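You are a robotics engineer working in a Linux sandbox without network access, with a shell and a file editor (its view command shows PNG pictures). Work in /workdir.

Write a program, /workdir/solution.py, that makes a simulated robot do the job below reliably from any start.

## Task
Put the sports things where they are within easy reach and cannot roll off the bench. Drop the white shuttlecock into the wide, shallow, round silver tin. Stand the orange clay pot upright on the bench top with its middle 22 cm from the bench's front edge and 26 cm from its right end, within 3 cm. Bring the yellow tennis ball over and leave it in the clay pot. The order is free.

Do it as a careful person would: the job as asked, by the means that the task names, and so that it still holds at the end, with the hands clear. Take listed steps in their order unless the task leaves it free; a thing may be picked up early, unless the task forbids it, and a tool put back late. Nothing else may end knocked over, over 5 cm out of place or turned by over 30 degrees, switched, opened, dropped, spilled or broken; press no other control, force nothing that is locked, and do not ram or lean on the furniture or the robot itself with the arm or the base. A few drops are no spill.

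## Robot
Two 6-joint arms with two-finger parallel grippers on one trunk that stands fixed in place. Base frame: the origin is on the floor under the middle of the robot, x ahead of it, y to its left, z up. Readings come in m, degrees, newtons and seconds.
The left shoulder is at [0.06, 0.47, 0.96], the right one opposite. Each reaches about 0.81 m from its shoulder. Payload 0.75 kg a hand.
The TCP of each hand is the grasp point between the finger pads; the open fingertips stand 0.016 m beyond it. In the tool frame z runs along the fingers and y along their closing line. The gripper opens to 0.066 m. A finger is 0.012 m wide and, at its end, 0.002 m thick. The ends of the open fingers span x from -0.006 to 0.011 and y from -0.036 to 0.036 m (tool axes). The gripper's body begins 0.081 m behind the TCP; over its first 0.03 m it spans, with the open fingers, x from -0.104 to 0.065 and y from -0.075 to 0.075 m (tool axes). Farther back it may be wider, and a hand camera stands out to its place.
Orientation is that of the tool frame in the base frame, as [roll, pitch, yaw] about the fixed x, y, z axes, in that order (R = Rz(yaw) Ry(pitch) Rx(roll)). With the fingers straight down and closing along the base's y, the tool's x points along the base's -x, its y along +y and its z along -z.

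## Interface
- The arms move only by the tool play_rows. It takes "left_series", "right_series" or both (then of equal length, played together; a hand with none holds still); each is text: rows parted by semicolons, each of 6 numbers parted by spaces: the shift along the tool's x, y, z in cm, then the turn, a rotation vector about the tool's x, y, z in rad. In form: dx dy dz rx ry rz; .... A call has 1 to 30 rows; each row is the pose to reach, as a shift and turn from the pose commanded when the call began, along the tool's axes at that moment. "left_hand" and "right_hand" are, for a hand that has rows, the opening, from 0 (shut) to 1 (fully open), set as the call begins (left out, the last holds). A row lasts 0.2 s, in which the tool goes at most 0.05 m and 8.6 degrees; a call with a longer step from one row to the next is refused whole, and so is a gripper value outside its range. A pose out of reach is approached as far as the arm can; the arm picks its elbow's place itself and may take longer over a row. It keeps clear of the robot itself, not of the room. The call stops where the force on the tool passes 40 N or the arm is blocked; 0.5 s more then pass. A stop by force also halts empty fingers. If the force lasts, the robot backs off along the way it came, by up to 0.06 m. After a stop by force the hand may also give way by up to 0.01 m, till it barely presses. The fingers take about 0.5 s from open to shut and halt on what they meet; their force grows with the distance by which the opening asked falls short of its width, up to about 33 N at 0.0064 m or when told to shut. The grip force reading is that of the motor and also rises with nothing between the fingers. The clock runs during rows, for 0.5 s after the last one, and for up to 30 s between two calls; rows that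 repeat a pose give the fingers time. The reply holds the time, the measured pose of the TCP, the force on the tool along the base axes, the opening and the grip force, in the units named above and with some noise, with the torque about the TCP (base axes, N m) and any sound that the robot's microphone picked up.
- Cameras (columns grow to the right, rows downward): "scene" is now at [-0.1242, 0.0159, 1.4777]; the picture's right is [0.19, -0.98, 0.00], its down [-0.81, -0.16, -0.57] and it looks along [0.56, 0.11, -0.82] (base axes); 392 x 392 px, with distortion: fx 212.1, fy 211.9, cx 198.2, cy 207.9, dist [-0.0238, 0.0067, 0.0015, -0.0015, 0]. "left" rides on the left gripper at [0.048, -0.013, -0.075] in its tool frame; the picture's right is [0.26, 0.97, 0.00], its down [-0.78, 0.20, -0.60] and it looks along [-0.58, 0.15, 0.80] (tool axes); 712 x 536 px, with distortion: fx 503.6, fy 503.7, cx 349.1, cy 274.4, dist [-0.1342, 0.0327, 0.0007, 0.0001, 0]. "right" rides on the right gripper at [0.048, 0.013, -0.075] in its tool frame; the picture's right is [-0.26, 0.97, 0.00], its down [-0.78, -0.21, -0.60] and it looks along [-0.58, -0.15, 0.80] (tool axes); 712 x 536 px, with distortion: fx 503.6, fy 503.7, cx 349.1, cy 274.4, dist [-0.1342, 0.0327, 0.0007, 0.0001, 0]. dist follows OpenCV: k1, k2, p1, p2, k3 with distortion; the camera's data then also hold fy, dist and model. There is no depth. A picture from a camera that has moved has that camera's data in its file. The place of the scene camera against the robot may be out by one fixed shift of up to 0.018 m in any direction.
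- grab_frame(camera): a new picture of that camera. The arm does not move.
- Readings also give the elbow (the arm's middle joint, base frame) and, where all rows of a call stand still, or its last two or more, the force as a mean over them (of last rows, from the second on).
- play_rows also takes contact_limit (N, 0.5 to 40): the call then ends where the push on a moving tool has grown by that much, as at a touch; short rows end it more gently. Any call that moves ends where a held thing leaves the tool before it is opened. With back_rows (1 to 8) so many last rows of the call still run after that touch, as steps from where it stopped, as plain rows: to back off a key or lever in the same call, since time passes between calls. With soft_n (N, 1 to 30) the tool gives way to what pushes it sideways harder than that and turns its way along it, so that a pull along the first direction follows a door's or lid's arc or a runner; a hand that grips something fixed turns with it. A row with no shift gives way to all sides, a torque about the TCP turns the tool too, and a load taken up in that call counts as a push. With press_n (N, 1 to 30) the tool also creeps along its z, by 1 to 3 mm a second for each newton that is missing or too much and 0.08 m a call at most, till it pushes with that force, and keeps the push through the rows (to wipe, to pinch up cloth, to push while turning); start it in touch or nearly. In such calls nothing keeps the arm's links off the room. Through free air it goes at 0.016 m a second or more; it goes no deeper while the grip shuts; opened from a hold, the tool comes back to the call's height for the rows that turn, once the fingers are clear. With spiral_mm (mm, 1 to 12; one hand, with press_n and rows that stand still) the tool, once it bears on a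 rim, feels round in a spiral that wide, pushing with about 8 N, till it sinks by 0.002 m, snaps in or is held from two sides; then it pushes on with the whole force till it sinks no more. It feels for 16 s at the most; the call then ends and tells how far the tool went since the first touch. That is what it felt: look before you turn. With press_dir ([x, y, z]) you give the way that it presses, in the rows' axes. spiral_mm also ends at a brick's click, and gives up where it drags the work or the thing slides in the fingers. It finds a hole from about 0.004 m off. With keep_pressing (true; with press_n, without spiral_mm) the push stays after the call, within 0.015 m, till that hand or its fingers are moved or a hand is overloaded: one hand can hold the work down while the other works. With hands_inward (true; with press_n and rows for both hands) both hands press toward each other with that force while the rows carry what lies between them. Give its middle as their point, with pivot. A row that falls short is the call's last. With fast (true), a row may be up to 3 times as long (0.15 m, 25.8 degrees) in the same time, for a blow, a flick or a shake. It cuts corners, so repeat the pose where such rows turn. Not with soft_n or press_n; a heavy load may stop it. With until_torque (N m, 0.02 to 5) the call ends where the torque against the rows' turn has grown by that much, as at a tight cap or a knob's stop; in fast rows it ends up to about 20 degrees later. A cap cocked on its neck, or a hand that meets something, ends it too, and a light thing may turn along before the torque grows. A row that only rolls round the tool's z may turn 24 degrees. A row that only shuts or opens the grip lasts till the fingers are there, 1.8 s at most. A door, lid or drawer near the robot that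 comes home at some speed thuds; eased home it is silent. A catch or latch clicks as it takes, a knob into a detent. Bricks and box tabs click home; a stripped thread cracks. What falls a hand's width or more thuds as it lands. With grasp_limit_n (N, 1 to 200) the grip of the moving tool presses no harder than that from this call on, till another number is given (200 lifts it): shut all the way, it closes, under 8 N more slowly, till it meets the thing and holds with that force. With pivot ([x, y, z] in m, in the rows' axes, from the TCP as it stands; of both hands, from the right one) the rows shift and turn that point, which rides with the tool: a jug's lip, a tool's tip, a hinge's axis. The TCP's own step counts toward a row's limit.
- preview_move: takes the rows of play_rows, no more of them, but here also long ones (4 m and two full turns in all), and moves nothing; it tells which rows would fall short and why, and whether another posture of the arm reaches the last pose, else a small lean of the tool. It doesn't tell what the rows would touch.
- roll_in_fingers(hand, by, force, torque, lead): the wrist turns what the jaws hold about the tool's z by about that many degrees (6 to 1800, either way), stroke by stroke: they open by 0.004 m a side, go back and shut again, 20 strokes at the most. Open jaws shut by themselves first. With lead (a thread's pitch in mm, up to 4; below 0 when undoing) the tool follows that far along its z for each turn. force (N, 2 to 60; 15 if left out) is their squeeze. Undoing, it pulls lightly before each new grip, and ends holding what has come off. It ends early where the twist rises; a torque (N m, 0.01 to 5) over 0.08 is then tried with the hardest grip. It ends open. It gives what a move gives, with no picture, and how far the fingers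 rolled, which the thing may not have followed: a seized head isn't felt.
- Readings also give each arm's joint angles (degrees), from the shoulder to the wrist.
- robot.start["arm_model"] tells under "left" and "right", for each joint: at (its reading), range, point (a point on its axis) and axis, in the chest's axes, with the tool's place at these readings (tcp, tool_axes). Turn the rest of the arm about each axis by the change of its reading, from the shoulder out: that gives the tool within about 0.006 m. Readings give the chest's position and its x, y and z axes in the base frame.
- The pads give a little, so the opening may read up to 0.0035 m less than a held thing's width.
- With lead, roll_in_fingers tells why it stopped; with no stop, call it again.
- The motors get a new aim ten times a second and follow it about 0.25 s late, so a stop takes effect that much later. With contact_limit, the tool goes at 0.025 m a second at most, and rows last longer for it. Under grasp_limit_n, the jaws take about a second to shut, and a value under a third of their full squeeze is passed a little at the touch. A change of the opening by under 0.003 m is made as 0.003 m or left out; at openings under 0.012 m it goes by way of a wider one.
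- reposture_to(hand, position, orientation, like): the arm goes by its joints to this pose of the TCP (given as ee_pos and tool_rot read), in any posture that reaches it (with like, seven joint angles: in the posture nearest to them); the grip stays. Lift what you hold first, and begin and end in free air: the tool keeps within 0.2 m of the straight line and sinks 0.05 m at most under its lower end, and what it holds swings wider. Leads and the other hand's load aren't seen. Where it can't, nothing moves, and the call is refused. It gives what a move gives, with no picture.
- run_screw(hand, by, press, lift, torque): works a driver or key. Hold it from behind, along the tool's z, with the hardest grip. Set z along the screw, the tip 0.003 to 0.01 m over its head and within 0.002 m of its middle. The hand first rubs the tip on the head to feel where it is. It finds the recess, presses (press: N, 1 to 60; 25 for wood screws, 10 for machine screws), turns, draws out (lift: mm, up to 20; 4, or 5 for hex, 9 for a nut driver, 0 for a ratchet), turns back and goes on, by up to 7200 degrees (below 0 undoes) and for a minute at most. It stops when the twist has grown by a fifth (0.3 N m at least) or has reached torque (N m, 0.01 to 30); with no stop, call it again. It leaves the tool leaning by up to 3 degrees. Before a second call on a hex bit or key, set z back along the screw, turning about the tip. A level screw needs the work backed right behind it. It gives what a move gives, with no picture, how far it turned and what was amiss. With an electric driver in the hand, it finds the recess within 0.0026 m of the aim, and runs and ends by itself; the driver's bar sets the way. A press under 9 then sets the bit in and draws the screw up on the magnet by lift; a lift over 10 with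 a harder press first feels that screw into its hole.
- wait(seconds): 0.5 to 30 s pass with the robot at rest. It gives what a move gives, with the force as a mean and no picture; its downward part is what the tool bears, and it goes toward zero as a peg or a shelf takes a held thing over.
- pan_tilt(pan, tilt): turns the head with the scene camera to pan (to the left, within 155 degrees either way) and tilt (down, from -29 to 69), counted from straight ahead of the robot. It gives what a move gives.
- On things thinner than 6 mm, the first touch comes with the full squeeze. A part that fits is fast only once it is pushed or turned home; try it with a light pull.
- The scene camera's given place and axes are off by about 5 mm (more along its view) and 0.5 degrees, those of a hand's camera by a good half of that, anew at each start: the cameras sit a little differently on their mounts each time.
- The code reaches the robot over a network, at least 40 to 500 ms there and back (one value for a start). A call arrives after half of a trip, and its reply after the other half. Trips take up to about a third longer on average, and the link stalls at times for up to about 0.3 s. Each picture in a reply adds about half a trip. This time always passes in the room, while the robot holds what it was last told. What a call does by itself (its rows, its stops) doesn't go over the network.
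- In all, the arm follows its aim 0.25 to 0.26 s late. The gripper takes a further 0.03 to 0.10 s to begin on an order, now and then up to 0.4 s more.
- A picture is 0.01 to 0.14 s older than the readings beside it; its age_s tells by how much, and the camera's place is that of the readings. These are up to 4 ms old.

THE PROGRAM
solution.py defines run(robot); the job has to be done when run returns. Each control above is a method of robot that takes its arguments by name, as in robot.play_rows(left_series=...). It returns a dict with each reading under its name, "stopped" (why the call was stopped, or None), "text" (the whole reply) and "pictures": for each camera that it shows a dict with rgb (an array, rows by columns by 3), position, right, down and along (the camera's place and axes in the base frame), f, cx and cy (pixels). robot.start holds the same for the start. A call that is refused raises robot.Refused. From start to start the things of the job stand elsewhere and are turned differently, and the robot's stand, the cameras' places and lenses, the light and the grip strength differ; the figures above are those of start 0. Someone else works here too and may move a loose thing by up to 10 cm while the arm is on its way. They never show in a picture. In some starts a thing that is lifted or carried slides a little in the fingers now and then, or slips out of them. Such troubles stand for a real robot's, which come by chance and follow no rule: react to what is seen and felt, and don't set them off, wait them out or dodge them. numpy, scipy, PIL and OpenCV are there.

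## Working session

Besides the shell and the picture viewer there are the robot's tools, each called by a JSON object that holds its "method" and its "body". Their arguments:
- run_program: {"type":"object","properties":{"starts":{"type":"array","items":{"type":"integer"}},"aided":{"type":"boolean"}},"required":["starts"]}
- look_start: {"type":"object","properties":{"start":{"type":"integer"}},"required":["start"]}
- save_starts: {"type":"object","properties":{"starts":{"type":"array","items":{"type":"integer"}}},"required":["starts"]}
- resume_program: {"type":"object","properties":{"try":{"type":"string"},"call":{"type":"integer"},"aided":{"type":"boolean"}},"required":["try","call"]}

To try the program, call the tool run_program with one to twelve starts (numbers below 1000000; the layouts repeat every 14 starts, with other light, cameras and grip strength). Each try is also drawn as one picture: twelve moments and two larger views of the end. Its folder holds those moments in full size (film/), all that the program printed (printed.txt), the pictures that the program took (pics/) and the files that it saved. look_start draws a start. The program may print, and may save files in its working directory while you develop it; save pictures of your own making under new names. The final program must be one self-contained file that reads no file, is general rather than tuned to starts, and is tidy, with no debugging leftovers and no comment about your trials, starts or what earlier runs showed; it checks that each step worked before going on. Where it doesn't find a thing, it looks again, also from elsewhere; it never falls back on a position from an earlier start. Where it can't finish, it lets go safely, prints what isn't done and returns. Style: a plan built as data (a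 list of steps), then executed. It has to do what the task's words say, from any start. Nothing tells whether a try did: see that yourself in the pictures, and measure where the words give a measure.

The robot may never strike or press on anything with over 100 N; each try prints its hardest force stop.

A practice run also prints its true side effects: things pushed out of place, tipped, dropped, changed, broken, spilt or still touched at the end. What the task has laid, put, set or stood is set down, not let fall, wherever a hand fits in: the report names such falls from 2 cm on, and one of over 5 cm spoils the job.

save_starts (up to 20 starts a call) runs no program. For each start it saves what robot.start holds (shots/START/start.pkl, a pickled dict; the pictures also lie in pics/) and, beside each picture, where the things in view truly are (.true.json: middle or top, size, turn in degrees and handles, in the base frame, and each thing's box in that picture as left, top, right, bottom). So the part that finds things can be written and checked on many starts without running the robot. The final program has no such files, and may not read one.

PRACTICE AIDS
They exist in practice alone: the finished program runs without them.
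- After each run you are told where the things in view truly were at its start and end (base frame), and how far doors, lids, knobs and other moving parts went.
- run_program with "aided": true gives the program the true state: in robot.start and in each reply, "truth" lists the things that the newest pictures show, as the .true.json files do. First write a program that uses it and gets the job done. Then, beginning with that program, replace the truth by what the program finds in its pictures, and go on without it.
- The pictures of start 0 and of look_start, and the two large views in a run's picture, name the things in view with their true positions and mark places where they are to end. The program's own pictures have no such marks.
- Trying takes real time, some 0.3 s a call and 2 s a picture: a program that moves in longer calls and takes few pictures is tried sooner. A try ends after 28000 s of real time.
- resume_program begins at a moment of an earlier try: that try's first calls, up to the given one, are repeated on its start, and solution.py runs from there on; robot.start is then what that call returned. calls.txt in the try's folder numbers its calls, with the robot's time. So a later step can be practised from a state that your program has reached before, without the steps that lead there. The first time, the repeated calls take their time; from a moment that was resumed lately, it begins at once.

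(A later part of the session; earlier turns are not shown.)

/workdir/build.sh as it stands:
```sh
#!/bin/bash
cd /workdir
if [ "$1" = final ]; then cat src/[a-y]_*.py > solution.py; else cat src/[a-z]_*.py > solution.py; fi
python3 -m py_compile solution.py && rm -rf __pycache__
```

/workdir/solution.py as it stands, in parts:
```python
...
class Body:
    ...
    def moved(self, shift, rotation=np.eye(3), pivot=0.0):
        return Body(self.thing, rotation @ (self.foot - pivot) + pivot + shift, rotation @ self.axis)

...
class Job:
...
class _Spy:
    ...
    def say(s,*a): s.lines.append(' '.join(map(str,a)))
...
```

```bash
cd /workdir; cat src/b_vision.py; cat hooks/paths.py; cat src/z_debug.py; cat dev/tr.sh
```

```text
# -------------------------------------------------------------------------------------- seeing

class View:
    """One picture, undistorted, with its colours reckoned against those of the bench's wood."""

    def __init__(self, picture, wood=None):
        rgb = picture["rgb"].astype(np.float32)
        self.eye = np.array(picture["position"], float)
        self.axes = np.array([picture["right"], picture["down"], picture["along"]], float)
        self.centre = np.array([picture["cx"], picture["cy"]], float)
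        self.focal = 0.93 * picture["f"]
        lens, pinhole = np.eye(3), np.eye(3)
        lens[0, 0], lens[1, 1] = picture["f"], picture.get("fy", picture["f"])
        pinhole[0, 0] = pinhole[1, 1] = self.focal
        lens[:2, 2] = pinhole[:2, 2] = self.centre
        maps = cv2.initUndistortRectifyMap(lens, np.array(picture.get("dist", [0] * 5), float), None,
                                           pinhole, rgb.shape[1::-1], cv2.CV_32FC1)
        self.seen = cv2.remap(np.ones(rgb.shape[:2], np.float32), *maps, cv2.INTER_LINEAR)
        image = cv2.remap(rgb, *maps, cv2.INTER_LINEAR, borderMode=cv2.BORDER_REPLICATE)
        r, g, b = np.moveaxis(np.log(cv2.GaussianBlur(image, (0, 0), self.focal / 500) + 4), 2, 0)
        tones = np.dstack([r - g, g - b, g])
        woody = (abs(r - 2 * g + b + 0.13) < 0.15) & (abs(r - b - 0.87) < 0.3) & (g > 4)
        if woody.mean() > 0.08:
            wood = np.median(tones[woody], axis=0)
        self.wood = np.array([0.37, 0.5, 4.9], np.float32) if wood is None else wood
        red, amber, light = np.moveaxis(tones - self.wood, 2, 0)
        pale, hue = -red - amber, red - amber
        grey = ramp(pale, 0.25, 0.5) * ramp(pale, 1.5, 1.2) * ramp(hue, -0.2, -0.05)
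        self.light = light
        self.colours = {
            "wood": ramp(abs(hue), 0.24, 0.14) * ramp(abs(pale), 0.45, 0.25) * ramp(light, -1.2, -0.9),
            "yellow": ramp(hue, -0.05, -0.25) * ramp(red, -0.2, -0.3),
            "clay": ramp(hue, 0.12, 0.26) * ramp(hue, 0.72, 0.6) * ramp(pale, 0.2, 0.0),
            "white": grey * ramp(light, 0.15, 0.4) * ramp(light - pale, -0.4, -0.25),  # steel's glints are paler
            "steel": grey * ramp(pale, 0.35, 0.6) * (1 - 0.5 * ramp(light, 0.1, 0.3)),
            "clear": grey * ramp(light, -0.35, -0.1) * ramp(light, 0.55, 0.35),
        }
        # Each of these drops at the outline of a thing of that colour.
        self.contrasts = {"yellow": -red + 0.3 * np.clip(-hue, 0, 0.5), "clay": np.minimum(red - 0.3 * amber, 0.27),
                          "white": np.minimum(pale, 0.55), "steel": np.minimum(pale, 0.7), "clear": pale}

    def project(self, points):
        local = (points - self.eye) @ self.axes.T
        return self.centre + self.focal * local[..., :2] / np.maximum(local[..., 2:], 0.01)

    def rays(self, pixels):
        return unit(np.c_[(pixels - self.centre) / self.focal, np.ones(len(pixels))] @ self.axes)

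    @staticmethod
    def sample(image, pixels):
        return map_coordinates(image, [pixels[..., 1], pixels[..., 0]], order=1)

    def hide(self, points, margin=8):
        """Leaves out the part of the picture that a convex solid covers."""
        hull = cv2.convexHull(self.project(points.reshape(-1, 3)).astype(np.int32))
        cv2.fillConvexPoly(self.seen, hull, 0)
        cv2.polylines(self.seen, [hull], True, 0, 2 * margin)

    def outline(self, body):
        """Pixels along the body's outline, with their outward normals."""
        rings = self.project(body.rings())
        low = rings.min(axis=(0, 1))
        scale = 300 / (rings.max(axis=(0, 1)) - low).max()
        canvas = np.zeros((310, 310), np.uint8)
        for pair in zip(rings, rings[1:]):
            cv2.fillConvexPoly(canvas, cv2.convexHull(((np.vstack(pair) - low) * scale + 5.5).astype(np.int32)), 1)
        contour = max(cv2.findContours(canvas, cv2.RETR_EXTERNAL, cv2.CHAIN_APPROX_NONE)[0], key=len)[:, 0]
        tangents = unit(np.roll(contour, -6, axis=0) - np.roll(contour, 6, axis=0))[::6]
        return (contour[::6] - 5) / scale + low, tangents[:, ::-1] * [-1, 1]

    def edges(self, body, reach):
        """The rays through the edges within reach of the body's outline, and the share of it in view."""
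        pixels, normals = self.outline(body)
        half = max(reach * self.focal / norm(body.middle - self.eye), 2.0)
        offsets = np.arange(-half - 3, half + 3.1, 0.5)
        lines = pixels[:, None] + offsets[:, None] * normals[:, None]
        clear = self.sample(self.seen, lines) > 0.99
        drops = -2 * gaussian_filter1d(self.sample(self.contrasts[body.thing.colour], lines), 2.0, order=1)
        drops *= cv2.erode(clear.astype(np.uint8), np.ones((1, 11))) * (abs(offsets) <= half)
        best = np.argmax(drops * (1 - 0.5 * (offsets / half) ** 2), axis=1)
        rows = np.arange(len(lines))
        in_view = clear[:, len(offsets) // 2]
        found = in_view & (drops[rows, best] > 0.018)
        return self.rays(lines[rows, best][found]), in_view.mean(), in_view.sum()

    def covered(self, colour, points):
        """The share of the points at which the picture shows this colour."""
        return self.sample(self.colours[colour], self.project(points)).mean()


def search(view, thing, centre, size, allowed=None):
    """Where the picture best shows the thing standing, in a square about centre, and how well (0 to 1)."""
    cell = 0.004
    grid = np.dstack(np.mgrid[-size:size:cell, -size:size:cell]) + centre[:2]
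    spread = norm(np.dstack(np.mgrid[-24:25, -24:25]) * cell)
    low, high = thing.profile[[0, -1], 0]
    heights = low + (high - low) * np.array([0.15, 0.5, 0.85] if thing is BALL else [0.0, 0.5, 0.95])
    score = np.zeros(grid.shape[:2])
    for height in heights:
        radius = np.interp(height, *thing.profile.T)
        pixels = view.project(np.dstack([grid, np.full(grid.shape[:2], BENCH_HEIGHT + height)]))
        seen = view.sample(view.seen, pixels)
        colour = view.sample(view.colours[thing.colour], pixels) * seen
        for weight, patch in ((1.0, spread < radius), (-0.7, abs(spread - radius - 0.012) < 0.007)):
            kernel = patch / patch.sum()
            shown = np.maximum(cv2.filter2D(seen, -1, kernel), 0.6)
            score += weight * cv2.filter2D(colour, -1, kernel) / shown / len(heights)
    if allowed is not None:
        score[~allowed(grid)] = 0
    best = np.unravel_index(np.argmax(score), score.shape)
    return standing(thing, grid[best]), score[best]


@dataclass
class Match:
    """A body fitted to a picture."""

    body: Body
    lean: np.ndarray  # that it seems to have
    rise: float  # over the guess; a thing of another size seems to float or sink
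    in_view: float  # the share of its outline that the picture holds
    support: float  # the share of that on which an edge was found

    @property
    def good(self):
        return abs(self.rise) < 0.02 and self.in_view > 0.1 and self.support > (0.55 if self.in_view > 0.2 else 0.8)


def fit(view, body, pivot, rise, lean, reach=0.012, slide=0.05):
    """Fits the body's outline to the picture's edges.

    It may slide and rise by about so much, and lean about the pivot; one on its side may also turn.
    """
    freedom = np.array([slide, slide, rise, lean, lean, 0 if body.upright else 40])

    def posed(state):
        change = state * freedom
        placed = body.moved(change[:3], turn([0, 0, change[5]]), body.middle)
        return placed, np.array([*change[3:5], 0])

    def shown(state):
        placed, leaning = posed(state)
        return placed.moved(0, turn(leaning), pivot)

    state = np.zeros(6)
    noise = max(0.0004, 0.7 * norm(body.middle - view.eye) / view.focal)
    for span in (reach, reach, reach / 2, reach / 4):
        rays, in_view, count = view.edges(shown(state), span)
        if len(rays) < 12:
            return Match(body, np.zeros(3), 0.0, in_view, 0.0)

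        def errors(trial):
            misses = shown(trial).miss(view.eye, rays) / max(noise, span / 5)
            return np.r_[np.sign(misses) * np.sqrt(np.log1p(misses ** 2)) * 0.6, trial]

        def slopes(trial):
            here = errors(trial)
            return np.transpose([(errors(trial + 0.004 * way) - here) / 0.004 for way in np.eye(6)])

        state = least_squares(errors, state, slopes, max_nfev=8, ftol=1e-3).x
    close = abs(shown(state).miss(view.eye, rays)) < max(0.0013, 1.5 * noise)
    return Match(*posed(state), state[2] * rise, in_view, close.sum() / max(count, 1))


def fit_at_rest(view, guess, pivot, rise, lean, reach=0.012):
    """Fits a thing that rests on the bench near the guess; one that can topple is tried on its side too."""
    match = fit(view, guess, pivot, rise, lean, reach)
    if match.support < 0.8 and guess.thing in (SHUTTLECOCK, POT):
        others = [lying(guess.thing, guess.middle, heading) for heading in range(0, 360, 45)]
        others += [] if guess.upright else [standing(guess.thing, guess.middle)]
        best = max((fit(view, other, pivot, rise, lean, 0.02) for other in others), key=lambda m: m.support)
        if best.good and best.in_view > 0.5 and best.support > match.support + 0.1:
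            return best
    return match


@dataclass
class Bench:
    """The front right corner of the bench top, and the ways to its back and to its left."""

    corner: np.ndarray
    axes: np.ndarray

    def point(self, from_front, from_right):
        return self.corner + np.array([from_front, from_right]) @ self.axes

    def holds(self, xy, margin=0.0):
        back, left = np.moveaxis((xy - self.corner) @ self.axes.T, -1, 0)
        return (back > margin) & (back < BENCH_DEPTH - margin) & (left > margin) & (left < BENCH_SEARCHED)


def straight_line(along, across):
    """Slope and offset of the line across(along) that most points lie on, or None if there are too few."""
    if len(along) < 40:
        return None
    picks = np.linspace(0, len(along) - 1, 12).astype(int)
    lines = [np.polyfit(along[[i, j]], across[[i, j]], 1) for i in picks for j in picks if i < j]
    near = max((abs(np.polyval(line, along) - across) < 0.004 for line in lines), key=np.sum)
    return np.polyfit(along[near], across[near], 1) if near.sum() >= 40 else None


def find_bench(view):
    """Finds the front edge and the right end of the bench top, or returns None."""
    xs, ys = np.arange(0.0, 0.8, 0.002), np.arange(-0.8, 0.8, 0.002)
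    points = np.dstack(np.broadcast_arrays(xs[:, None], ys, BENCH_HEIGHT))
    wood = (view.sample(view.colours["wood"] * view.seen, view.project(points)) > 0.5).astype(np.uint8)
    wood = cv2.morphologyEx(wood, cv2.MORPH_OPEN, np.ones((11, 11)))
    count, labels, stats, _ = cv2.connectedComponentsWithStats(wood)
    if count < 2:
        return None
    top = labels == 1 + np.argmax(stats[1:, cv2.CC_STAT_AREA])
    columns = np.flatnonzero(top.any(axis=0))[:400]
    rows = np.flatnonzero(top.any(axis=1))[:240]
    front = straight_line(ys[columns], xs[top.argmax(axis=0)[columns]])
    end = straight_line(xs[rows], ys[top.argmax(axis=1)[rows]])
    if front is None or end is None or abs(front[0] + end[0]) > 0.1:
        return None
    corner = np.linalg.solve([[1, -front[0]], [-end[0], 1]], [front[1], end[1]])
    bench = Bench(corner, unit(np.array([[1, end[0]], [front[0], 1]])))
    if view.sample(view.seen, view.project(on_bench(bench.point(0.1, -0.04))[None]))[0] < 0.99:
        return None
    # The wood's front face shows as a darker band; the top begins just behind where it gets lighter.
    depths = np.arange(0.0, 0.04, 0.001)
    strip = np.array([[on_bench(bench.point(back, left)) for back in depths] for left in np.arange(0.03, 0.5, 0.005)])
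    light = np.median(np.exp(view.sample(view.light, view.project(strip))), axis=0)
    band = depths[8 + np.argmax(gaussian_filter1d(light, 1.5, order=1)[8:30])]
    return Bench(bench.point(band + 0.004, 0), bench.axes)


def fingertip_outline(margin):
    """Points so far outside the outline of the open fingertips as their camera sees it, in the tool's axes."""
    back = np.linspace(0.001, 0.014, 8)
    half = 0.005 + 0.19 * back + margin
    lines = [(np.linspace(-0.004, 0.004, 16), -margin, 0.0), (half, 0.0018 + 0.5 * back, -back), (-half, 0.0, -back)]
    tip = np.vstack([np.transpose(np.broadcast_arrays(*line)) for line in lines]) + PADS + [0, 0.033, 0.016]
    return np.vstack([tip, tip * [1, -1, 1]])


def camera_offset(view, position, rotation):
    """How far a hand's camera sits from its given place in the tool's axes, by the open fingertips; or None."""
    light, offset = np.exp(view.light), np.zeros(3)
    for step, margin in ((0.00125, 0.001), (0.00025, 0.0004)):
        trials = offset + step * np.mgrid[-7:8, -7:8, -7:8].reshape(3, -1).T
        lines = [position + (fingertip_outline(side * margin) - trials[:, None]) @ rotation.T for side in (1, -1)]
        outside, inside = view.sample(light, view.project(np.array(lines)))
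        contrast = (outside - inside) / (outside + inside + 1e-6)
        best = np.argmax(contrast.mean(axis=1))
        offset = trials[best]
    shown = (contrast[best] > 0.1).reshape(2, -1).mean(axis=1)
    return offset if shown.min() > 0.6 else None

def _prelude(spy):
    """dev only: forces the rare paths"""
    global sight
    st={'blind':3,'relay':True,'moved':set()}
    # the mark lies where the ball is
    ball=spy.truth['tennis ball']['centre']
    top=[t for t in spy.start['truth'] if t['name']=='parts bench top'][0]
    ty=(top.get('top') or top.get('centre'))[1]
    PLAN[1]=Step(POT,mark=(max(ball[0]-0.19,0.14),ball[1]-0.02-(ty-0.7)))
    print('HOOK mark',PLAN[1].mark, 'goal',0.19+PLAN[1].mark[0],ty-0.7+PLAN[1].mark[1])
    _sight=sight
    def sight(view,thing,*a,**k):
        if thing is SHUTTLECOCK and st['blind']:
            st['blind']-=1; return None
        return _sight(view,thing,*a,**k)
    _cg=Job.choose_grip
    def cg(j,body,target,hands):
        if st['relay'] and body.thing is SHUTTLECOCK:
            st['relay']=False; spy.say('HOOK relay'); return None
        return _cg(j,body,target,hands)
    Job.choose_grip=cg
    _lu=Job.line_up
    def lu(j,hand,vessel):
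        if vessel not in st['moved']:
            st['moved'].add(vessel); spy.say('HOOK vessel thought elsewhere')
            d=np.array([-0.04,0.04 if vessel is TIN else -0.04,0])
            j.sighted[vessel]=j.sighted[vessel].moved(d); j.bodies[vessel]=j.bodies[vessel].moved(d)
        return _lu(j,hand,vessel)
    Job.line_up=lu


# ---- development wrapper
import pickle as _pk, time as _tm, traceback as _tb
np.set_printoptions(precision=1, suppress=True, linewidth=200)
_NAMES={'tennis ball':'tennis ball','shuttlecock':'shuttlecock','clay pot':'clay pot','tin':'chain bath tin',"tin's mouth":'chain bath tin','jug':'oil measuring jug'}
class _Spy:
    def __init__(s,r):
        s.r=r; s.start=r.start; s.Refused=r.Refused; s.last=dict(r.start); s.truth={}; s.log=[]; s.n=0; s.lines=[]; s.note(r.start); s.fits=[]
    def note(s,rep):
        s.last.update(rep)
        for t in rep.get('truth') or []:
            if 'centre' in t and t['name'] in _NAMES.values():
                old=s.truth.get(t['name'])
                if old and (norm(np.subtract(old['centre'],t['centre']))>0.0025 or abs(old.get('tilt',0)-t.get('tilt',0))>2): s.say('      TRUTH',t['name'],t['centre'],'tilt',t.get('tilt'))
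                s.truth[t['name']]=t
    def say(s,*a): s.lines.append(' '.join(map(str,a)))
    def __getattr__(s,name):
        def f(**k):
            rep=getattr(s.r,name)(**k); s.n+=name!='grab_frame'
            if name=='play_rows':
                h='left' if 'left_series' in k else 'right'; rows=k[h+'_series'].split(';')
                s.say('  #%d t%.0f %s n%d d'%(s.n,rep['t'],h[0],len(rows)),np.array(rows[-1].split(),float)[:3]*10,'p',np.array(rep[h+'_ee_pos'])*1000,'F',rep[h+'_ft_force'],'w',rep[h+'_gripper_width'],rep[h+'_gripper_force'],'s%.0f'%(1000*norm(np.array(rep[h+'_ee_pos'])-SHOULDERS[h]-0.2*Rotation.from_euler('xyz',rep[h+'_tool_rot'],degrees=True).as_matrix()[:,2])),rep['stopped'] or '',*[f'{a}={b}' for a,b in rep.items() if 'sound' in a or 'heard' in a])
                if rep['stopped']: s.say(rep['text'][:400])
            s.note(rep)
            if name=='grab_frame':
                s.log.append(({a:b for a,b in s.last.items() if a not in('pictures','truth','text')},k['camera'],rep['pictures'][k['camera']],dict(s.truth)))
                s.say('  PIC',len(s.log)-1,k['camera'])
            return rep
        return f
_run,_fit,_search=run,fit,search
def run(robot):
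    global fit,search,print
    spy=_Spy(robot); t0=_tm.time()
    def fit(view,body,pivot,*a,**k):
        m=_fit(view,body,pivot,*a,**k); t=spy.truth.get(_NAMES[body.thing.name]); sh=m.body.moved(0,turn(m.lean),pivot)
        spy.fits.append((len(spy.log)-1,body.thing.name,view.outline(sh)[0],m.good))
        if m.body.upright or m.good:
            mid=sh.middle if 'slide' in k else m.body.middle
            spy.say('    fit',body.thing.name,'held' if 'slide' in k else '','' if m.body.upright else 'LYING','sup %.2f view %.2f'%(m.support,m.in_view),'at',mid*1000,'chg',(mid-body.middle)*1000,'lean',m.lean[:2],*(['err',(mid-t['centre'])*1000] if t else []))
        return m
    def search(view,thing,*a,**k):
        b,sc=_search(view,thing,*a,**k); spy.say('    search',thing.name,b.foot[:2]*1000,'%.2f'%sc); return b,sc
    import builtins
    def print(*a): spy.say('PRINT',*a); builtins.print(*a)
    for n in 'survey attempt approach pick_up put_down put_into set_aside'.split():
        def wrap(f,n=n):
            def g(*a,**k):
                spy.say('>',n,*[x for x in a[1:] if isinstance(x,Step)]); r=f(*a,**k)
                if n=='approach': spy.say('    choice',r[0].side,'tilt %.0f'%np.degrees(np.arccos(-r[1][2,2])),'yaw %.0f'%np.degrees(np.arctan2(-r[1][0,1],r[1][1,1])),r[2])
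                if n=='survey' and a[0].bench: spy.say('    mark',a[0].bench.point(.22,.26)*1000,'bias',a[0].bias*1000)
                return r
            return g
        setattr(Job,n,wrap(getattr(Job,n)))
    _lg=Job.let_go
    def lg(h): spy.say('> let_go', 'tilt %.0f'%np.degrees(np.arccos(-h.pose.pointing[2]))); _lg(h)
    Job.let_go=staticmethod(lg)
    _cov=View.covered
    def cov(v,c,p): r=_cov(v,c,p); spy.say('    inside',c,'%.2f'%r); return r
    View.covered=cov
    if '_prelude' in globals(): _prelude(spy)
    try: _run(spy)
    finally:
        open('trace.txt','w').write('\n'.join(spy.lines)+'\n')
        _pk.dump((spy.log,spy.fits),open('log.pkl','wb'))
#!/bin/bash
# usage: tr.sh rundir  -> cleaned trace
grep -v -E "^(left_|right_|t: |$)" /workdir/runs/$1/trace.txt | grep -v "LYING sup 0.[0-7]" | cut -c1-${W:-165}
```

```bash
cd /workdir; cat > hooks/hidden.py <<'EOF'

def _prelude(spy):
    """dev only: the vessel is believed to be nearer than it is, so that the hand hides it"""
    st={'moved':set()}
    _lu=Job.line_up
    def lu(j,hand,vessel):
        if vessel not in st['moved']:
            st['moved'].add(vessel); spy.say('HOOK vessel thought elsewhere')
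            d=np.array([-0.085,0.0,0])
            j.sighted[vessel]=j.sighted[vessel].moved(d); j.bodies[vessel]=j.bodies[vessel].moved(d)
        return _lu(j,hand,vessel)
    Job.line_up=lu
EOF
cp hooks/hidden.py src/z_hook.py; ./build.sh; rm src/z_hook.py; wc -l solution.py
```

```text
1146 solution.py
```

{"method": "run_program", "body": {"starts": [3004,3005,3007], "aided": true}}

```text
start 3004: the program ran to its end; ended at 197 s after 114 calls; force stops 0; side effects: none; picture: runs/016_start3004/film.png
truly, at the start (base frame, m): shuttlecock middle [0.26, 0.186, 0.902], turned 55.0 degrees; chain bath tin middle [0.543, 0.17, 0.89], turned 96.0 degrees; clay pot middle [0.46, -0.238, 0.907], turned 91.0 degrees; parts bench top top [0.43, 0.35, 0.86], turned -90.0 degrees; tennis ball middle [0.411, 0.147, 0.893], turned 85.0 degrees; oil measuring jug middle [0.519, -0.02, 0.925], turned -90.0 degrees; shop rag middle [0.47, 0.351, 0.861], its own corners [[0.339, 0.385, 0.861], [0.34, 0.383, 0.863], [0.575, 0.43, 0.863], [0.575, 0.432, 0.861]], 52% lying open
truly, at the end (base frame, m): shuttlecock middle [0.549, 0.169, 0.906], turned 80.0 degrees; chain bath tin middle [0.543, 0.17, 0.89], turned 96.0 degrees; clay pot middle [0.409, -0.092, 0.907], turned 108.0 degrees; parts bench top top [0.43, 0.35, 0.86], turned -90.0 degrees; tennis ball middle [0.409, -0.091, 0.898], turned 72.0 degrees; empty soda can middle [0.31, 0.7, 0.921], turned -90.0 degrees; wax pad middle [0.288, 0.625, 0.874]; wax tin middle [0.29, 0.49, 0.873], turned -90.0 degrees; shop rag middle [0.47, 0.351, 0.861], its own corners [[0.339, 0.385, 0.861], [0.34, 0.383, 0.863], [0.575, 0.43, 0.863], [0.575, 0.432, 0.861]], 52% lying open
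truly, parts that move: angles drawer slides from 0 (shut) to 408 (open) mm: 0 at the start, 0 to 0 on the way, 0 at the end; M12 x 16 drawer slides from 0 (shut) to 115 (open) mm: 0 at the start, 0 to 0 on the way, 0 at the end; M12 x 20 drawer slides from 0 (shut) to 115 (open) mm: 0 at the start, 0 to 0 on the way, 0 at the end; M10 x 16 drawer slides from 0 (shut) to 115 (open) mm: 0 at the start, 0 to 0 on the way, 0 at the end; M10 x 20 drawer slides from 0 (shut) to 115 (open) mm: 0 at the start, 0 to 0 on the way, 0 at the end; M12 x 25 drawer slides from 0 (shut) to 115 (open) mm: 0 at the start, 0 to 0 on the way, 0 at the end; M10 x 25 drawer slides from 0 (shut) to 115 (open) mm: 0 at the start, 0 to 0 on the way, 0 at the end; 32 mm bearing drawer slides from 0 (shut) to 115 (open) mm: 0 at the start, 0 to 0 on the way, 0 at the end
All done.

start 3005: the program ran to its end; ended at 273 s after 159 calls; force stops 0; side effects: none; picture: runs/016_start3005/film.png
truly, at the start (base frame, m): shuttlecock middle [0.417, 0.211, 0.902], turned 47.0 degrees; chain bath tin middle [0.555, 0.165, 0.89], turned -3.0 degrees; clay pot middle [0.615, -0.215, 0.907], turned -49.0 degrees; parts bench top top [0.43, 0.35, 0.86], turned -90.0 degrees; tennis ball middle [0.395, 0.102, 0.893], turned 1.0 degrees; oil measuring jug middle [0.54, 0.003, 0.925], turned -90.0 degrees; shop rag middle [0.47, 0.351, 0.861], its own corners [[0.339, 0.385, 0.861], [0.34, 0.383, 0.863], [0.575, 0.43, 0.863], [0.575, 0.432, 0.861]], 52% lying open; angles drawer middle [0.416, -0.02, 0.723], slid to 0.0 (shut 0.0, open 0.408)
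truly, at the end (base frame, m): shuttlecock middle [0.563, 0.161, 0.906], turned 49.0 degrees; chain bath tin middle [0.555, 0.165, 0.89], turned -3.0 degrees; clay pot middle [0.405, -0.099, 0.907], turned -28.0 degrees; parts bench top top [0.43, 0.35, 0.86], turned -90.0 degrees; tennis ball middle [0.405, -0.101, 0.898], turned -24.0 degrees; empty soda can middle [0.31, 0.7, 0.921], turned -90.0 degrees; wax pad middle [0.288, 0.625, 0.874]; wax tin middle [0.29, 0.49, 0.873], turned -90.0 degrees; empty soda can middle [0.31, 0.8, 0.921], turned -90.0 degrees; shop rag middle [0.47, 0.351, 0.861], its own corners [[0.339, 0.385, 0.861], [0.34, 0.383, 0.863], [0.575, 0.43, 0.863], [0.575, 0.432, 0.861]], 52% lying open; drill press chuck guard middle [0.395, -0.807, 1.208], turned to 0.0 degrees (shut 0.0, open 100.0)
truly, parts that move: angles drawer slides from 0 (shut) to 408 (open) mm: 0 at the start, 0 to 0 on the way, 0 at the end; drill press chuck guard turns from 0 (shut) to 100 (open) degrees: 0 at the start, 0 to 0 on the way, 0 at the end; knobs drawer slides from 0 (shut) to 408 (open) mm: 0 at the start, 0 to 0 on the way, 0 at the end; M12 x 16 drawer slides from 0 (shut) to 115 (open) mm: 0 at the start, 0 to 0 on the way, 0 at the end; M12 x 20 drawer slides from 0 (shut) to 115 (open) mm: 0 at the start, 0 to 0 on the way, 0 at the end; 32 mm bearing drawer slides from 0 (shut) to 115 (open) mm: 0 at the start, 0 to 0 on the way, 0 at the end; M10 x 16 drawer slides from 0 (shut) to 115 (open) mm: 0 at the start, 0 to 0 on the way, 0 at the end; M10 x 20 drawer slides from 0 (shut) to 115 (open) mm: 0 at the start, 0 to 0 on the way, 0 at the end
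Setback: the shuttlecock slipped out of the fingers
All done.

start 3007: the program ran to its end; ended at 194 s after 112 calls; force stops 0; side effects: none; picture: runs/016_start3007/film.png
truly, at the start (base frame, m): shuttlecock middle [0.393, 0.105, 0.902], turned 148.0 degrees; chain bath tin middle [0.52, 0.116, 0.89], turned -90.0 degrees; clay pot middle [0.617, -0.253, 0.907], turned -50.0 degrees; parts bench top top [0.43, 0.3, 0.86], turned -90.0 degrees; tennis ball middle [0.422, -0.007, 0.893], turned -91.0 degrees; oil measuring jug middle [0.54, -0.044, 0.925], turned -90.0 degrees; shop rag middle [0.47, 0.301, 0.861], its own corners [[0.339, 0.335, 0.861], [0.34, 0.333, 0.863], [0.575, 0.38, 0.863], [0.575, 0.382, 0.861]], 52% lying open; wax tin middle [0.29, 0.44, 0.873], turned -90.0 degrees
truly, at the end (base frame, m): shuttlecock middle [0.523, 0.115, 0.906], turned 143.0 degrees; chain bath tin middle [0.52, 0.116, 0.89], turned -90.0 degrees; clay pot middle [0.412, -0.143, 0.907], turned -34.0 degrees; parts bench top top [0.43, 0.3, 0.86], turned -90.0 degrees; tennis ball middle [0.411, -0.144, 0.898], turned -43.0 degrees; empty soda can middle [0.31, 0.65, 0.921], turned -90.0 degrees; wax pad middle [0.288, 0.575, 0.874]; wax tin middle [0.29, 0.44, 0.873], turned -90.0 degrees; empty soda can middle [0.31, 0.75, 0.921], turned -90.0 degrees
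truly, parts that move: angles drawer slides from 0 (shut) to 408 (open) mm: 0 at the start, 0 to 0 on the way, 0 at the end; M12 x 16 drawer slides from 0 (shut) to 115 (open) mm: 0 at the start, 0 to 0 on the way, 0 at the end; M12 x 20 drawer slides from 0 (shut) to 115 (open) mm: 0 at the start, 0 to 0 on the way, 0 at the end; M12 x 25 drawer slides from 0 (shut) to 115 (open) mm: 0 at the start, 0 to 0 on the way, 0 at the end; M10 x 16 drawer slides from 0 (shut) to 115 (open) mm: 0 at the start, 0 to 0 on the way, 0 at the end; M10 x 20 drawer slides from 0 (shut) to 115 (open) mm: 0 at the start, 0 to 0 on the way, 0 at the end; M10 x 25 drawer slides from 0 (shut) to 115 (open) mm: 0 at the start, 0 to 0 on the way, 0 at the end; 32 mm bearing drawer slides from 0 (shut) to 115 (open) mm: 0 at the start, 0 to 0 on the way, 0 at the end
All done.
```

```bash
cd /workdir; for s in 3004 3005; do echo == $s; dev/tr.sh 016_start$s | grep -A28 HOOK | cut -c1-150 | head -90; done
```

```text
== 3004
HOOK vessel thought elsewhere
  #12 t34 l n6 d [-24.7   0.1 -53.7] p [ 258.7  185.7 1023.9] F [1.4, -2.4, -9.1] w 0.0288 14.4 s360 
      TRUTH shuttlecock [0.263, 0.186, 0.989] tilt 1
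  #13 t36 l n7 d [-38.8  52.4  17.7] p [ 323.   181.8 1034.1] F [-7.8, 9.3, -5.0] w 0.0288 14.1 s396 
      TRUTH shuttlecock [0.328, 0.181, 1.001] tilt 4
  #14 t38 l n7 d [-51.2  34.9  35.5] p [ 393.4  175.4 1025.1] F [-9.3, 10.0, -7.4] w 0.0288 14.4 s447 
      TRUTH shuttlecock [0.399, 0.176, 0.993] tilt 3
  #15 t40 l n7 d [-60.2  11.1  28.9] p [ 460.8  171.2 1023. ] F [-11.9, 11.6, -6.5] w 0.0288 14.4 s509 
      TRUTH shuttlecock [0.466, 0.172, 0.992] tilt 4
  #16 t41 l n2 d [-0.8 -0.  -1.3] p [ 461.4  171.6 1023. ] F [-8.3, 8.7, -4.0] w 0.0288 14.5 s509 
  PIC 4 scene
    search tin's mouth [ 461.6 -355.5] 0.36
  #17 t44 l n6 d [-8.1 59.2  3.1] p [ 465.4  228.7 1013.5] F [12.5, -11.0, 2.0] w 0.0288 14.3 s476 
      TRUTH shuttlecock [0.47, 0.23, 0.983] tilt 3
  #18 t46 l n6 d [-8.8 62.5 -7.3] p [ 460.3  292.9 1024.8] F [13.6, -9.2, 2.2] w 0.0288 14.9 s443 
      TRUTH shuttlecock [0.465, 0.294, 0.994] tilt 4
  PIC 5 scene
    search tin's mouth [545.6 172.5] 0.74
    fit tin's mouth   sup 0.81 view 1.00 at [546.2 172.1 890. ] chg [ 0.5 -0.4  0. ] lean [0. 0.] err [3.2 2.1 0. ]
  #19 t48 l n7 d [-30.  -66.6  14.5] p [ 499.7  235.2 1036.1] F [-12.6, 8.8, -4.2] w 0.0288 14.6 s487 
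      TRUTH shuttlecock [0.504, 0.235, 1.004] tilt 4
  #20 t50 l n7 d [-46.4 -54.3  35.9] p [ 545.3  170.3 1025. ] F [-12.5, 8.8, -3.3] w 0.0288 14.2 s544 
      TRUTH shuttlecock [0.548, 0.169, 0.991] tilt 2
  PIC 6 scene
    search tin's mouth [545.6 172.5] 0.88
    fit tin's mouth   sup 0.98 view 0.72 at [544.  173.4 890. ] chg [-1.6  0.9  0. ] lean [0. 0.] err [1.  3.4 0. ]
  PIC 7 left
    fit shuttlecock held  sup 0.58 view 0.45 at [545.3 171.6 994. ] chg [ 0.7 -0.1  0.2] lean [-0.   0.9] err [-2.7  2.6  3. ]
  #21 t53 l n4 d [ 5.4 -0.  10.7] p [ 546.6  168.  1017. ] F [-3.0, 2.6, 1.8] w 0.0288 14.6 s541 
--
HOOK vessel thought elsewhere
  #68 t159 r n6 d [-22.4   0.1 -51.1] p [397.3 123.5 984.8] F [13.9, 24.5, -1.7] w 0.0605 22.5 s548 
      TRUTH tennis ball [0.403, 0.133, 0.978] tilt 10
  #69 t160 r n5 d [-18.1  -0.6 -48.2] p [ 385.1  100.2 1029.6] F [12.3, 22.1, 2.1] w 0.0605 22.1 s540 
      TRUTH tennis ball [0.391, 0.109, 1.022] tilt 11
  #70 t162 r n6 d [ 41.8 -14.7 -50.2] p [ 367.4   35.4 1032.3] F [12.3, 21.1, 3.0] w 0.0605 22.1 s536 
      TRUTH tennis ball [0.372, 0.041, 1.022] tilt 27
  #71 t164 r n6 d [ 55.1 -16.9 -33.7] p [ 347.7  -28.8 1028.2] F [5.3, 9.0, -3.2] w 0.0605 21.9 s537 
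      TRUTH tennis ball [0.351, -0.027, 1.017] tilt 45
  #72 t166 r n6 d [ 60.  -21.1 -19.2] p [ 330.4  -92.1 1030.5] F [7.1, 10.4, -2.3] w 0.0605 21.5 s537 
      TRUTH tennis ball [0.331, -0.094, 1.018] tilt 61
  #73 t167 r n2 d [ 0.6 -0.8  1.3] p [ 331.4  -93.3 1031.7] F [13.4, 19.5, 5.9] w 0.0605 22.1 s537 
  PIC 21 scene
    search clay pot [377.6 -87.5] 0.35
    fit clay pot   sup 0.91 view 0.40 at [410.6 -91.3 907.5] chg [33.  -3.8  0. ] lean [0. 0.] err [1.6 0.7 0.5]
  #74 t170 r n7 d [-49.  -64.8   2.6] p [ 410.6  -95.9 1042.4] F [-17.4, -18.7, -11.9] w 0.0605 22.7 s566 
      TRUTH tennis ball [0.413, -0.096, 1.03] tilt 55
  #75 t171 r n3 d [-3.   1.4 13.8] p [ 413.   -93.2 1030.2] F [-15.6, -16.7, -9.3] w 0.0605 21.6 s567 
      TRUTH tennis ball [0.415, -0.094, 1.018] tilt 56
  PIC 22 scene
    search clay pot [413.6 -95.5] 0.69
    fit clay pot   sup 0.99 view 0.76 at [411.5 -92.1 907.5] chg [-2.1  3.4  0. ] lean [0. 0.] err [ 2.5 -0.1  0.5]
  #76 t174 r n7 d [ 1.5  1.3 26.1] p [ 415.2  -90.1 1005.8] F [5.6, 5.9, 4.9] w 0.0605 21.8 s558 
      TRUTH tennis ball [0.417, -0.09, 0.993] tilt 56
  #77 t175 r n2 d [3.  0.8 1.5] p [ 412.7  -90.9 1000.6] F [8.2, 7.7, 5.9] w 0.0605 22.0 s556 
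      TRUTH tennis ball [0.414, -0.091, 0.988] tilt 57
  PIC 23 right
    fit tennis ball held LYING sup 0.98 view 0.73 at [413.6 -90.  986.3] chg [-1.1 -0.6 -0.4] lean [-1.4  2.3] err [-0.4  1.  -1.7]
    fit clay pot   sup 1.00 view 0.24 at [408.5 -90.8 908.6] chg [-3.1  2.2  1.8] lean [-0.  0.] err [-0.5  1.2  1.6]
== 3005
HOOK vessel thought elsewhere
  #25 t71 l n6 d [-30.1  -0.2 -51.1] p [ 424.6  224.3 1024.5] F [0.6, -0.9, -10.2] w 0.0289 12.1 s413 
      TRUTH shuttlecock [0.425, 0.223, 0.99] tilt 1
  #26 t73 l n7 d [-67.3 -19.4  38.6] p [ 476.   168.7 1041.8] F [-14.5, 11.2, -7.5] w 0.0285 12.6 s479 
      TRUTH shuttlecock [0.477, 0.167, 1.007] tilt 3
  #27 t75 l n3 d [ 5.3 -2.  15.9] p [ 478.1  164.8 1026.1] F [-12.7, 9.7, -4.2] w 0.0285 12.4 s481 
      TRUTH shuttlecock [0.478, 0.163, 0.992] tilt 1
  #28 t76 l n2 d [0.4 0.  0.5] p [ 477.8  165.  1025.6] F [-15.6, 11.0, -5.6] w 0.0285 12.6 s481 
  PIC 8 scene
    search tin's mouth [589.8 138.4] 0.47
  #29 t78 l n6 d [ 30.6  48.5 -17.4] p [ 481.5  220.  1011.7] F [17.2, -10.6, 3.8] w 0.0285 12.4 s457 
      TRUTH shuttlecock [0.48, 0.219, 0.976] tilt 1
  #30 t80 l n6 d [ 29.4  50.3 -31.8] p [ 478.1  286.7 1028.7] F [16.9, -6.8, 2.5] w 0.0285 12.8 s432 
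      TRUTH shuttlecock [0.477, 0.286, 0.992] tilt 0
  PIC 9 scene
    search tin's mouth [585.8 162.4] 0.72
    fit tin's mouth   sup 0.81 view 1.00 at [587.9 165.1 890. ] chg [2.1 2.7 0. ] lean [0. 0.] err [32.9  0.1  0. ]
  #31 t82 l n7 d [-60.2 -23.9  37.6] p [ 517.2  228.4 1037.7] F [-16.1, 9.6, -6.6] w 0.0285 12.3 s483 
      TRUTH shuttlecock [0.518, 0.227, 1.003] tilt 2
  #32 t84 l n7 d [-57.7 -27.   49.3] p [ 566.3  163.1 1025.1] F [-16.7, 12.5, -5.9] w 0.0285 12.5 s547 
      TRUTH shuttlecock [0.566, 0.161, 0.99] tilt 1
  PIC 10 scene
    search tin's mouth [585.8 166.4] 0.83
    fit tin's mouth   sup 0.96 view 0.69 at [584.5 167.2 890. ] chg [-1.3  0.8  0. ] lean [0. 0.] err [29.5  2.2  0. ]
  PIC 11 left
    fit shuttlecock held  sup 0.84 view 0.38 at [565.  164.8 990.8] chg [ 0.5 -0.6  1.4] lean [-0.7 -0.4] err [-1.   3.8  0.8]
  #33 t86 l n4 d [8.6 0.4 8.9] p [ 565.7  162.4 1011.9] F [9.9, -5.6, 7.1] w 0.0285 12.8 s541 
      TRUTH shuttlecock [0.565, 0.161, 0.977] tilt 1
  #34 t88 l n4 d [8.4 1.4 9. ] p [563.7 165.5 994.4] F [12.6, -9.0, 4.6] w 0.0285 12.8 s533 
--
HOOK vessel thought elsewhere
  #104 t235 r n5 d [ -7.6  -0.3 -53.7] p [389.3  73.7 979.7] F [15.0, 23.8, -0.8] w 0.0607 20.6 s549 
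      TRUTH tennis ball [0.389, 0.084, 0.972] tilt 7
  #105 t236 r n5 d [ -6.6  -0.7 -52.1] p [ 376.8   52.8 1027.5] F [13.5, 22.5, 2.9] w 0.0607 20.5 s544 
      TRUTH tennis ball [0.377, 0.063, 1.02] tilt 7
  #106 t238 r n6 d [ 44.7 -13.3 -31.7] p [ 360.5   -2.8 1029.3] F [14.0, 22.2, 3.3] w 0.0607 20.2 s537 
      TRUTH tennis ball [0.361, 0.004, 1.02] tilt 19
  #107 t240 r n5 d [ 49.6 -14.2 -18.8] p [ 345.3  -56.4 1028.4] F [12.9, 19.1, 3.1] w 0.0607 20.3 s530 
      TRUTH tennis ball [0.346, -0.052, 1.018] tilt 30
  #108 t242 r n6 d [ 52.5 -15.7  -8.9] p [ 327.1 -107.5 1026. ] F [12.9, 18.5, 2.8] w 0.0607 20.6 s522 
      TRUTH tennis ball [0.327, -0.105, 1.015] tilt 42
  #109 t243 r n2 d [ 0.8 -1.7  0.3] p [ 326.7 -110.2 1026.5] F [4.4, 8.3, -2.9] w 0.0607 20.4 s522 
      TRUTH tennis ball [0.327, -0.108, 1.016] tilt 43
  PIC 30 scene
    search clay pot [397.8 -97.6] 0.31
    fit clay pot   sup 0.79 view 0.38 at [ 430.1 -104.4  907.5] chg [32.2 -6.8  0. ] lean [0. 0.] err [25.1 -5.4  0.5]
  #110 t246 r n7 d [-51.8 -64.6   0.5] p [ 407.7 -110.7 1039.9] F [-18.8, -19.1, -11.8] w 0.0607 20.8 s569 
      TRUTH tennis ball [0.407, -0.109, 1.029] tilt 41
  #111 t248 r n3 d [-3.3  1.  14.3] p [ 410.6 -107.7 1026.6] F [-19.3, -19.0, -11.2] w 0.0607 20.8 s570 
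      TRUTH tennis ball [0.41, -0.106, 1.016] tilt 43
  PIC 31 scene
    search clay pot [ 433.8 -105.6] 0.67
    fit clay pot   sup 0.98 view 0.75 at [ 429.5 -105.   907.5] chg [-4.3  0.6  0. ] lean [0. 0.] err [24.5 -6.   0.5]
  #112 t250 r n7 d [ 0.5  1.  25.9] p [ 411.2 -105.7  997. ] F [9.5, 9.0, 5.3] w 0.0607 20.5 s559 
      TRUTH tennis ball [0.41, -0.104, 0.986] tilt 43
  #113 t251 r n2 d [ 2.4  0.1 -3.7] p [ 410.9 -106.3  996. ] F [12.5, 11.4, 4.2] w 0.0607 20.3 s559 
  PIC 32 right
    fit tennis ball held  sup 1.00 view 0.73 at [ 410.2 -107.9  982.7] chg [-0.6 -0.4 -0.8] lean [-0.2 -0.4] err [ 0.2 -3.9 -2.3]
    fit clay pot   sup 0.00 view 0.27 at [ 408.  -109.3  904.8] chg [0. 0. 0.] lean [0. 0.] err [  3.  -10.3  -2.2]
```

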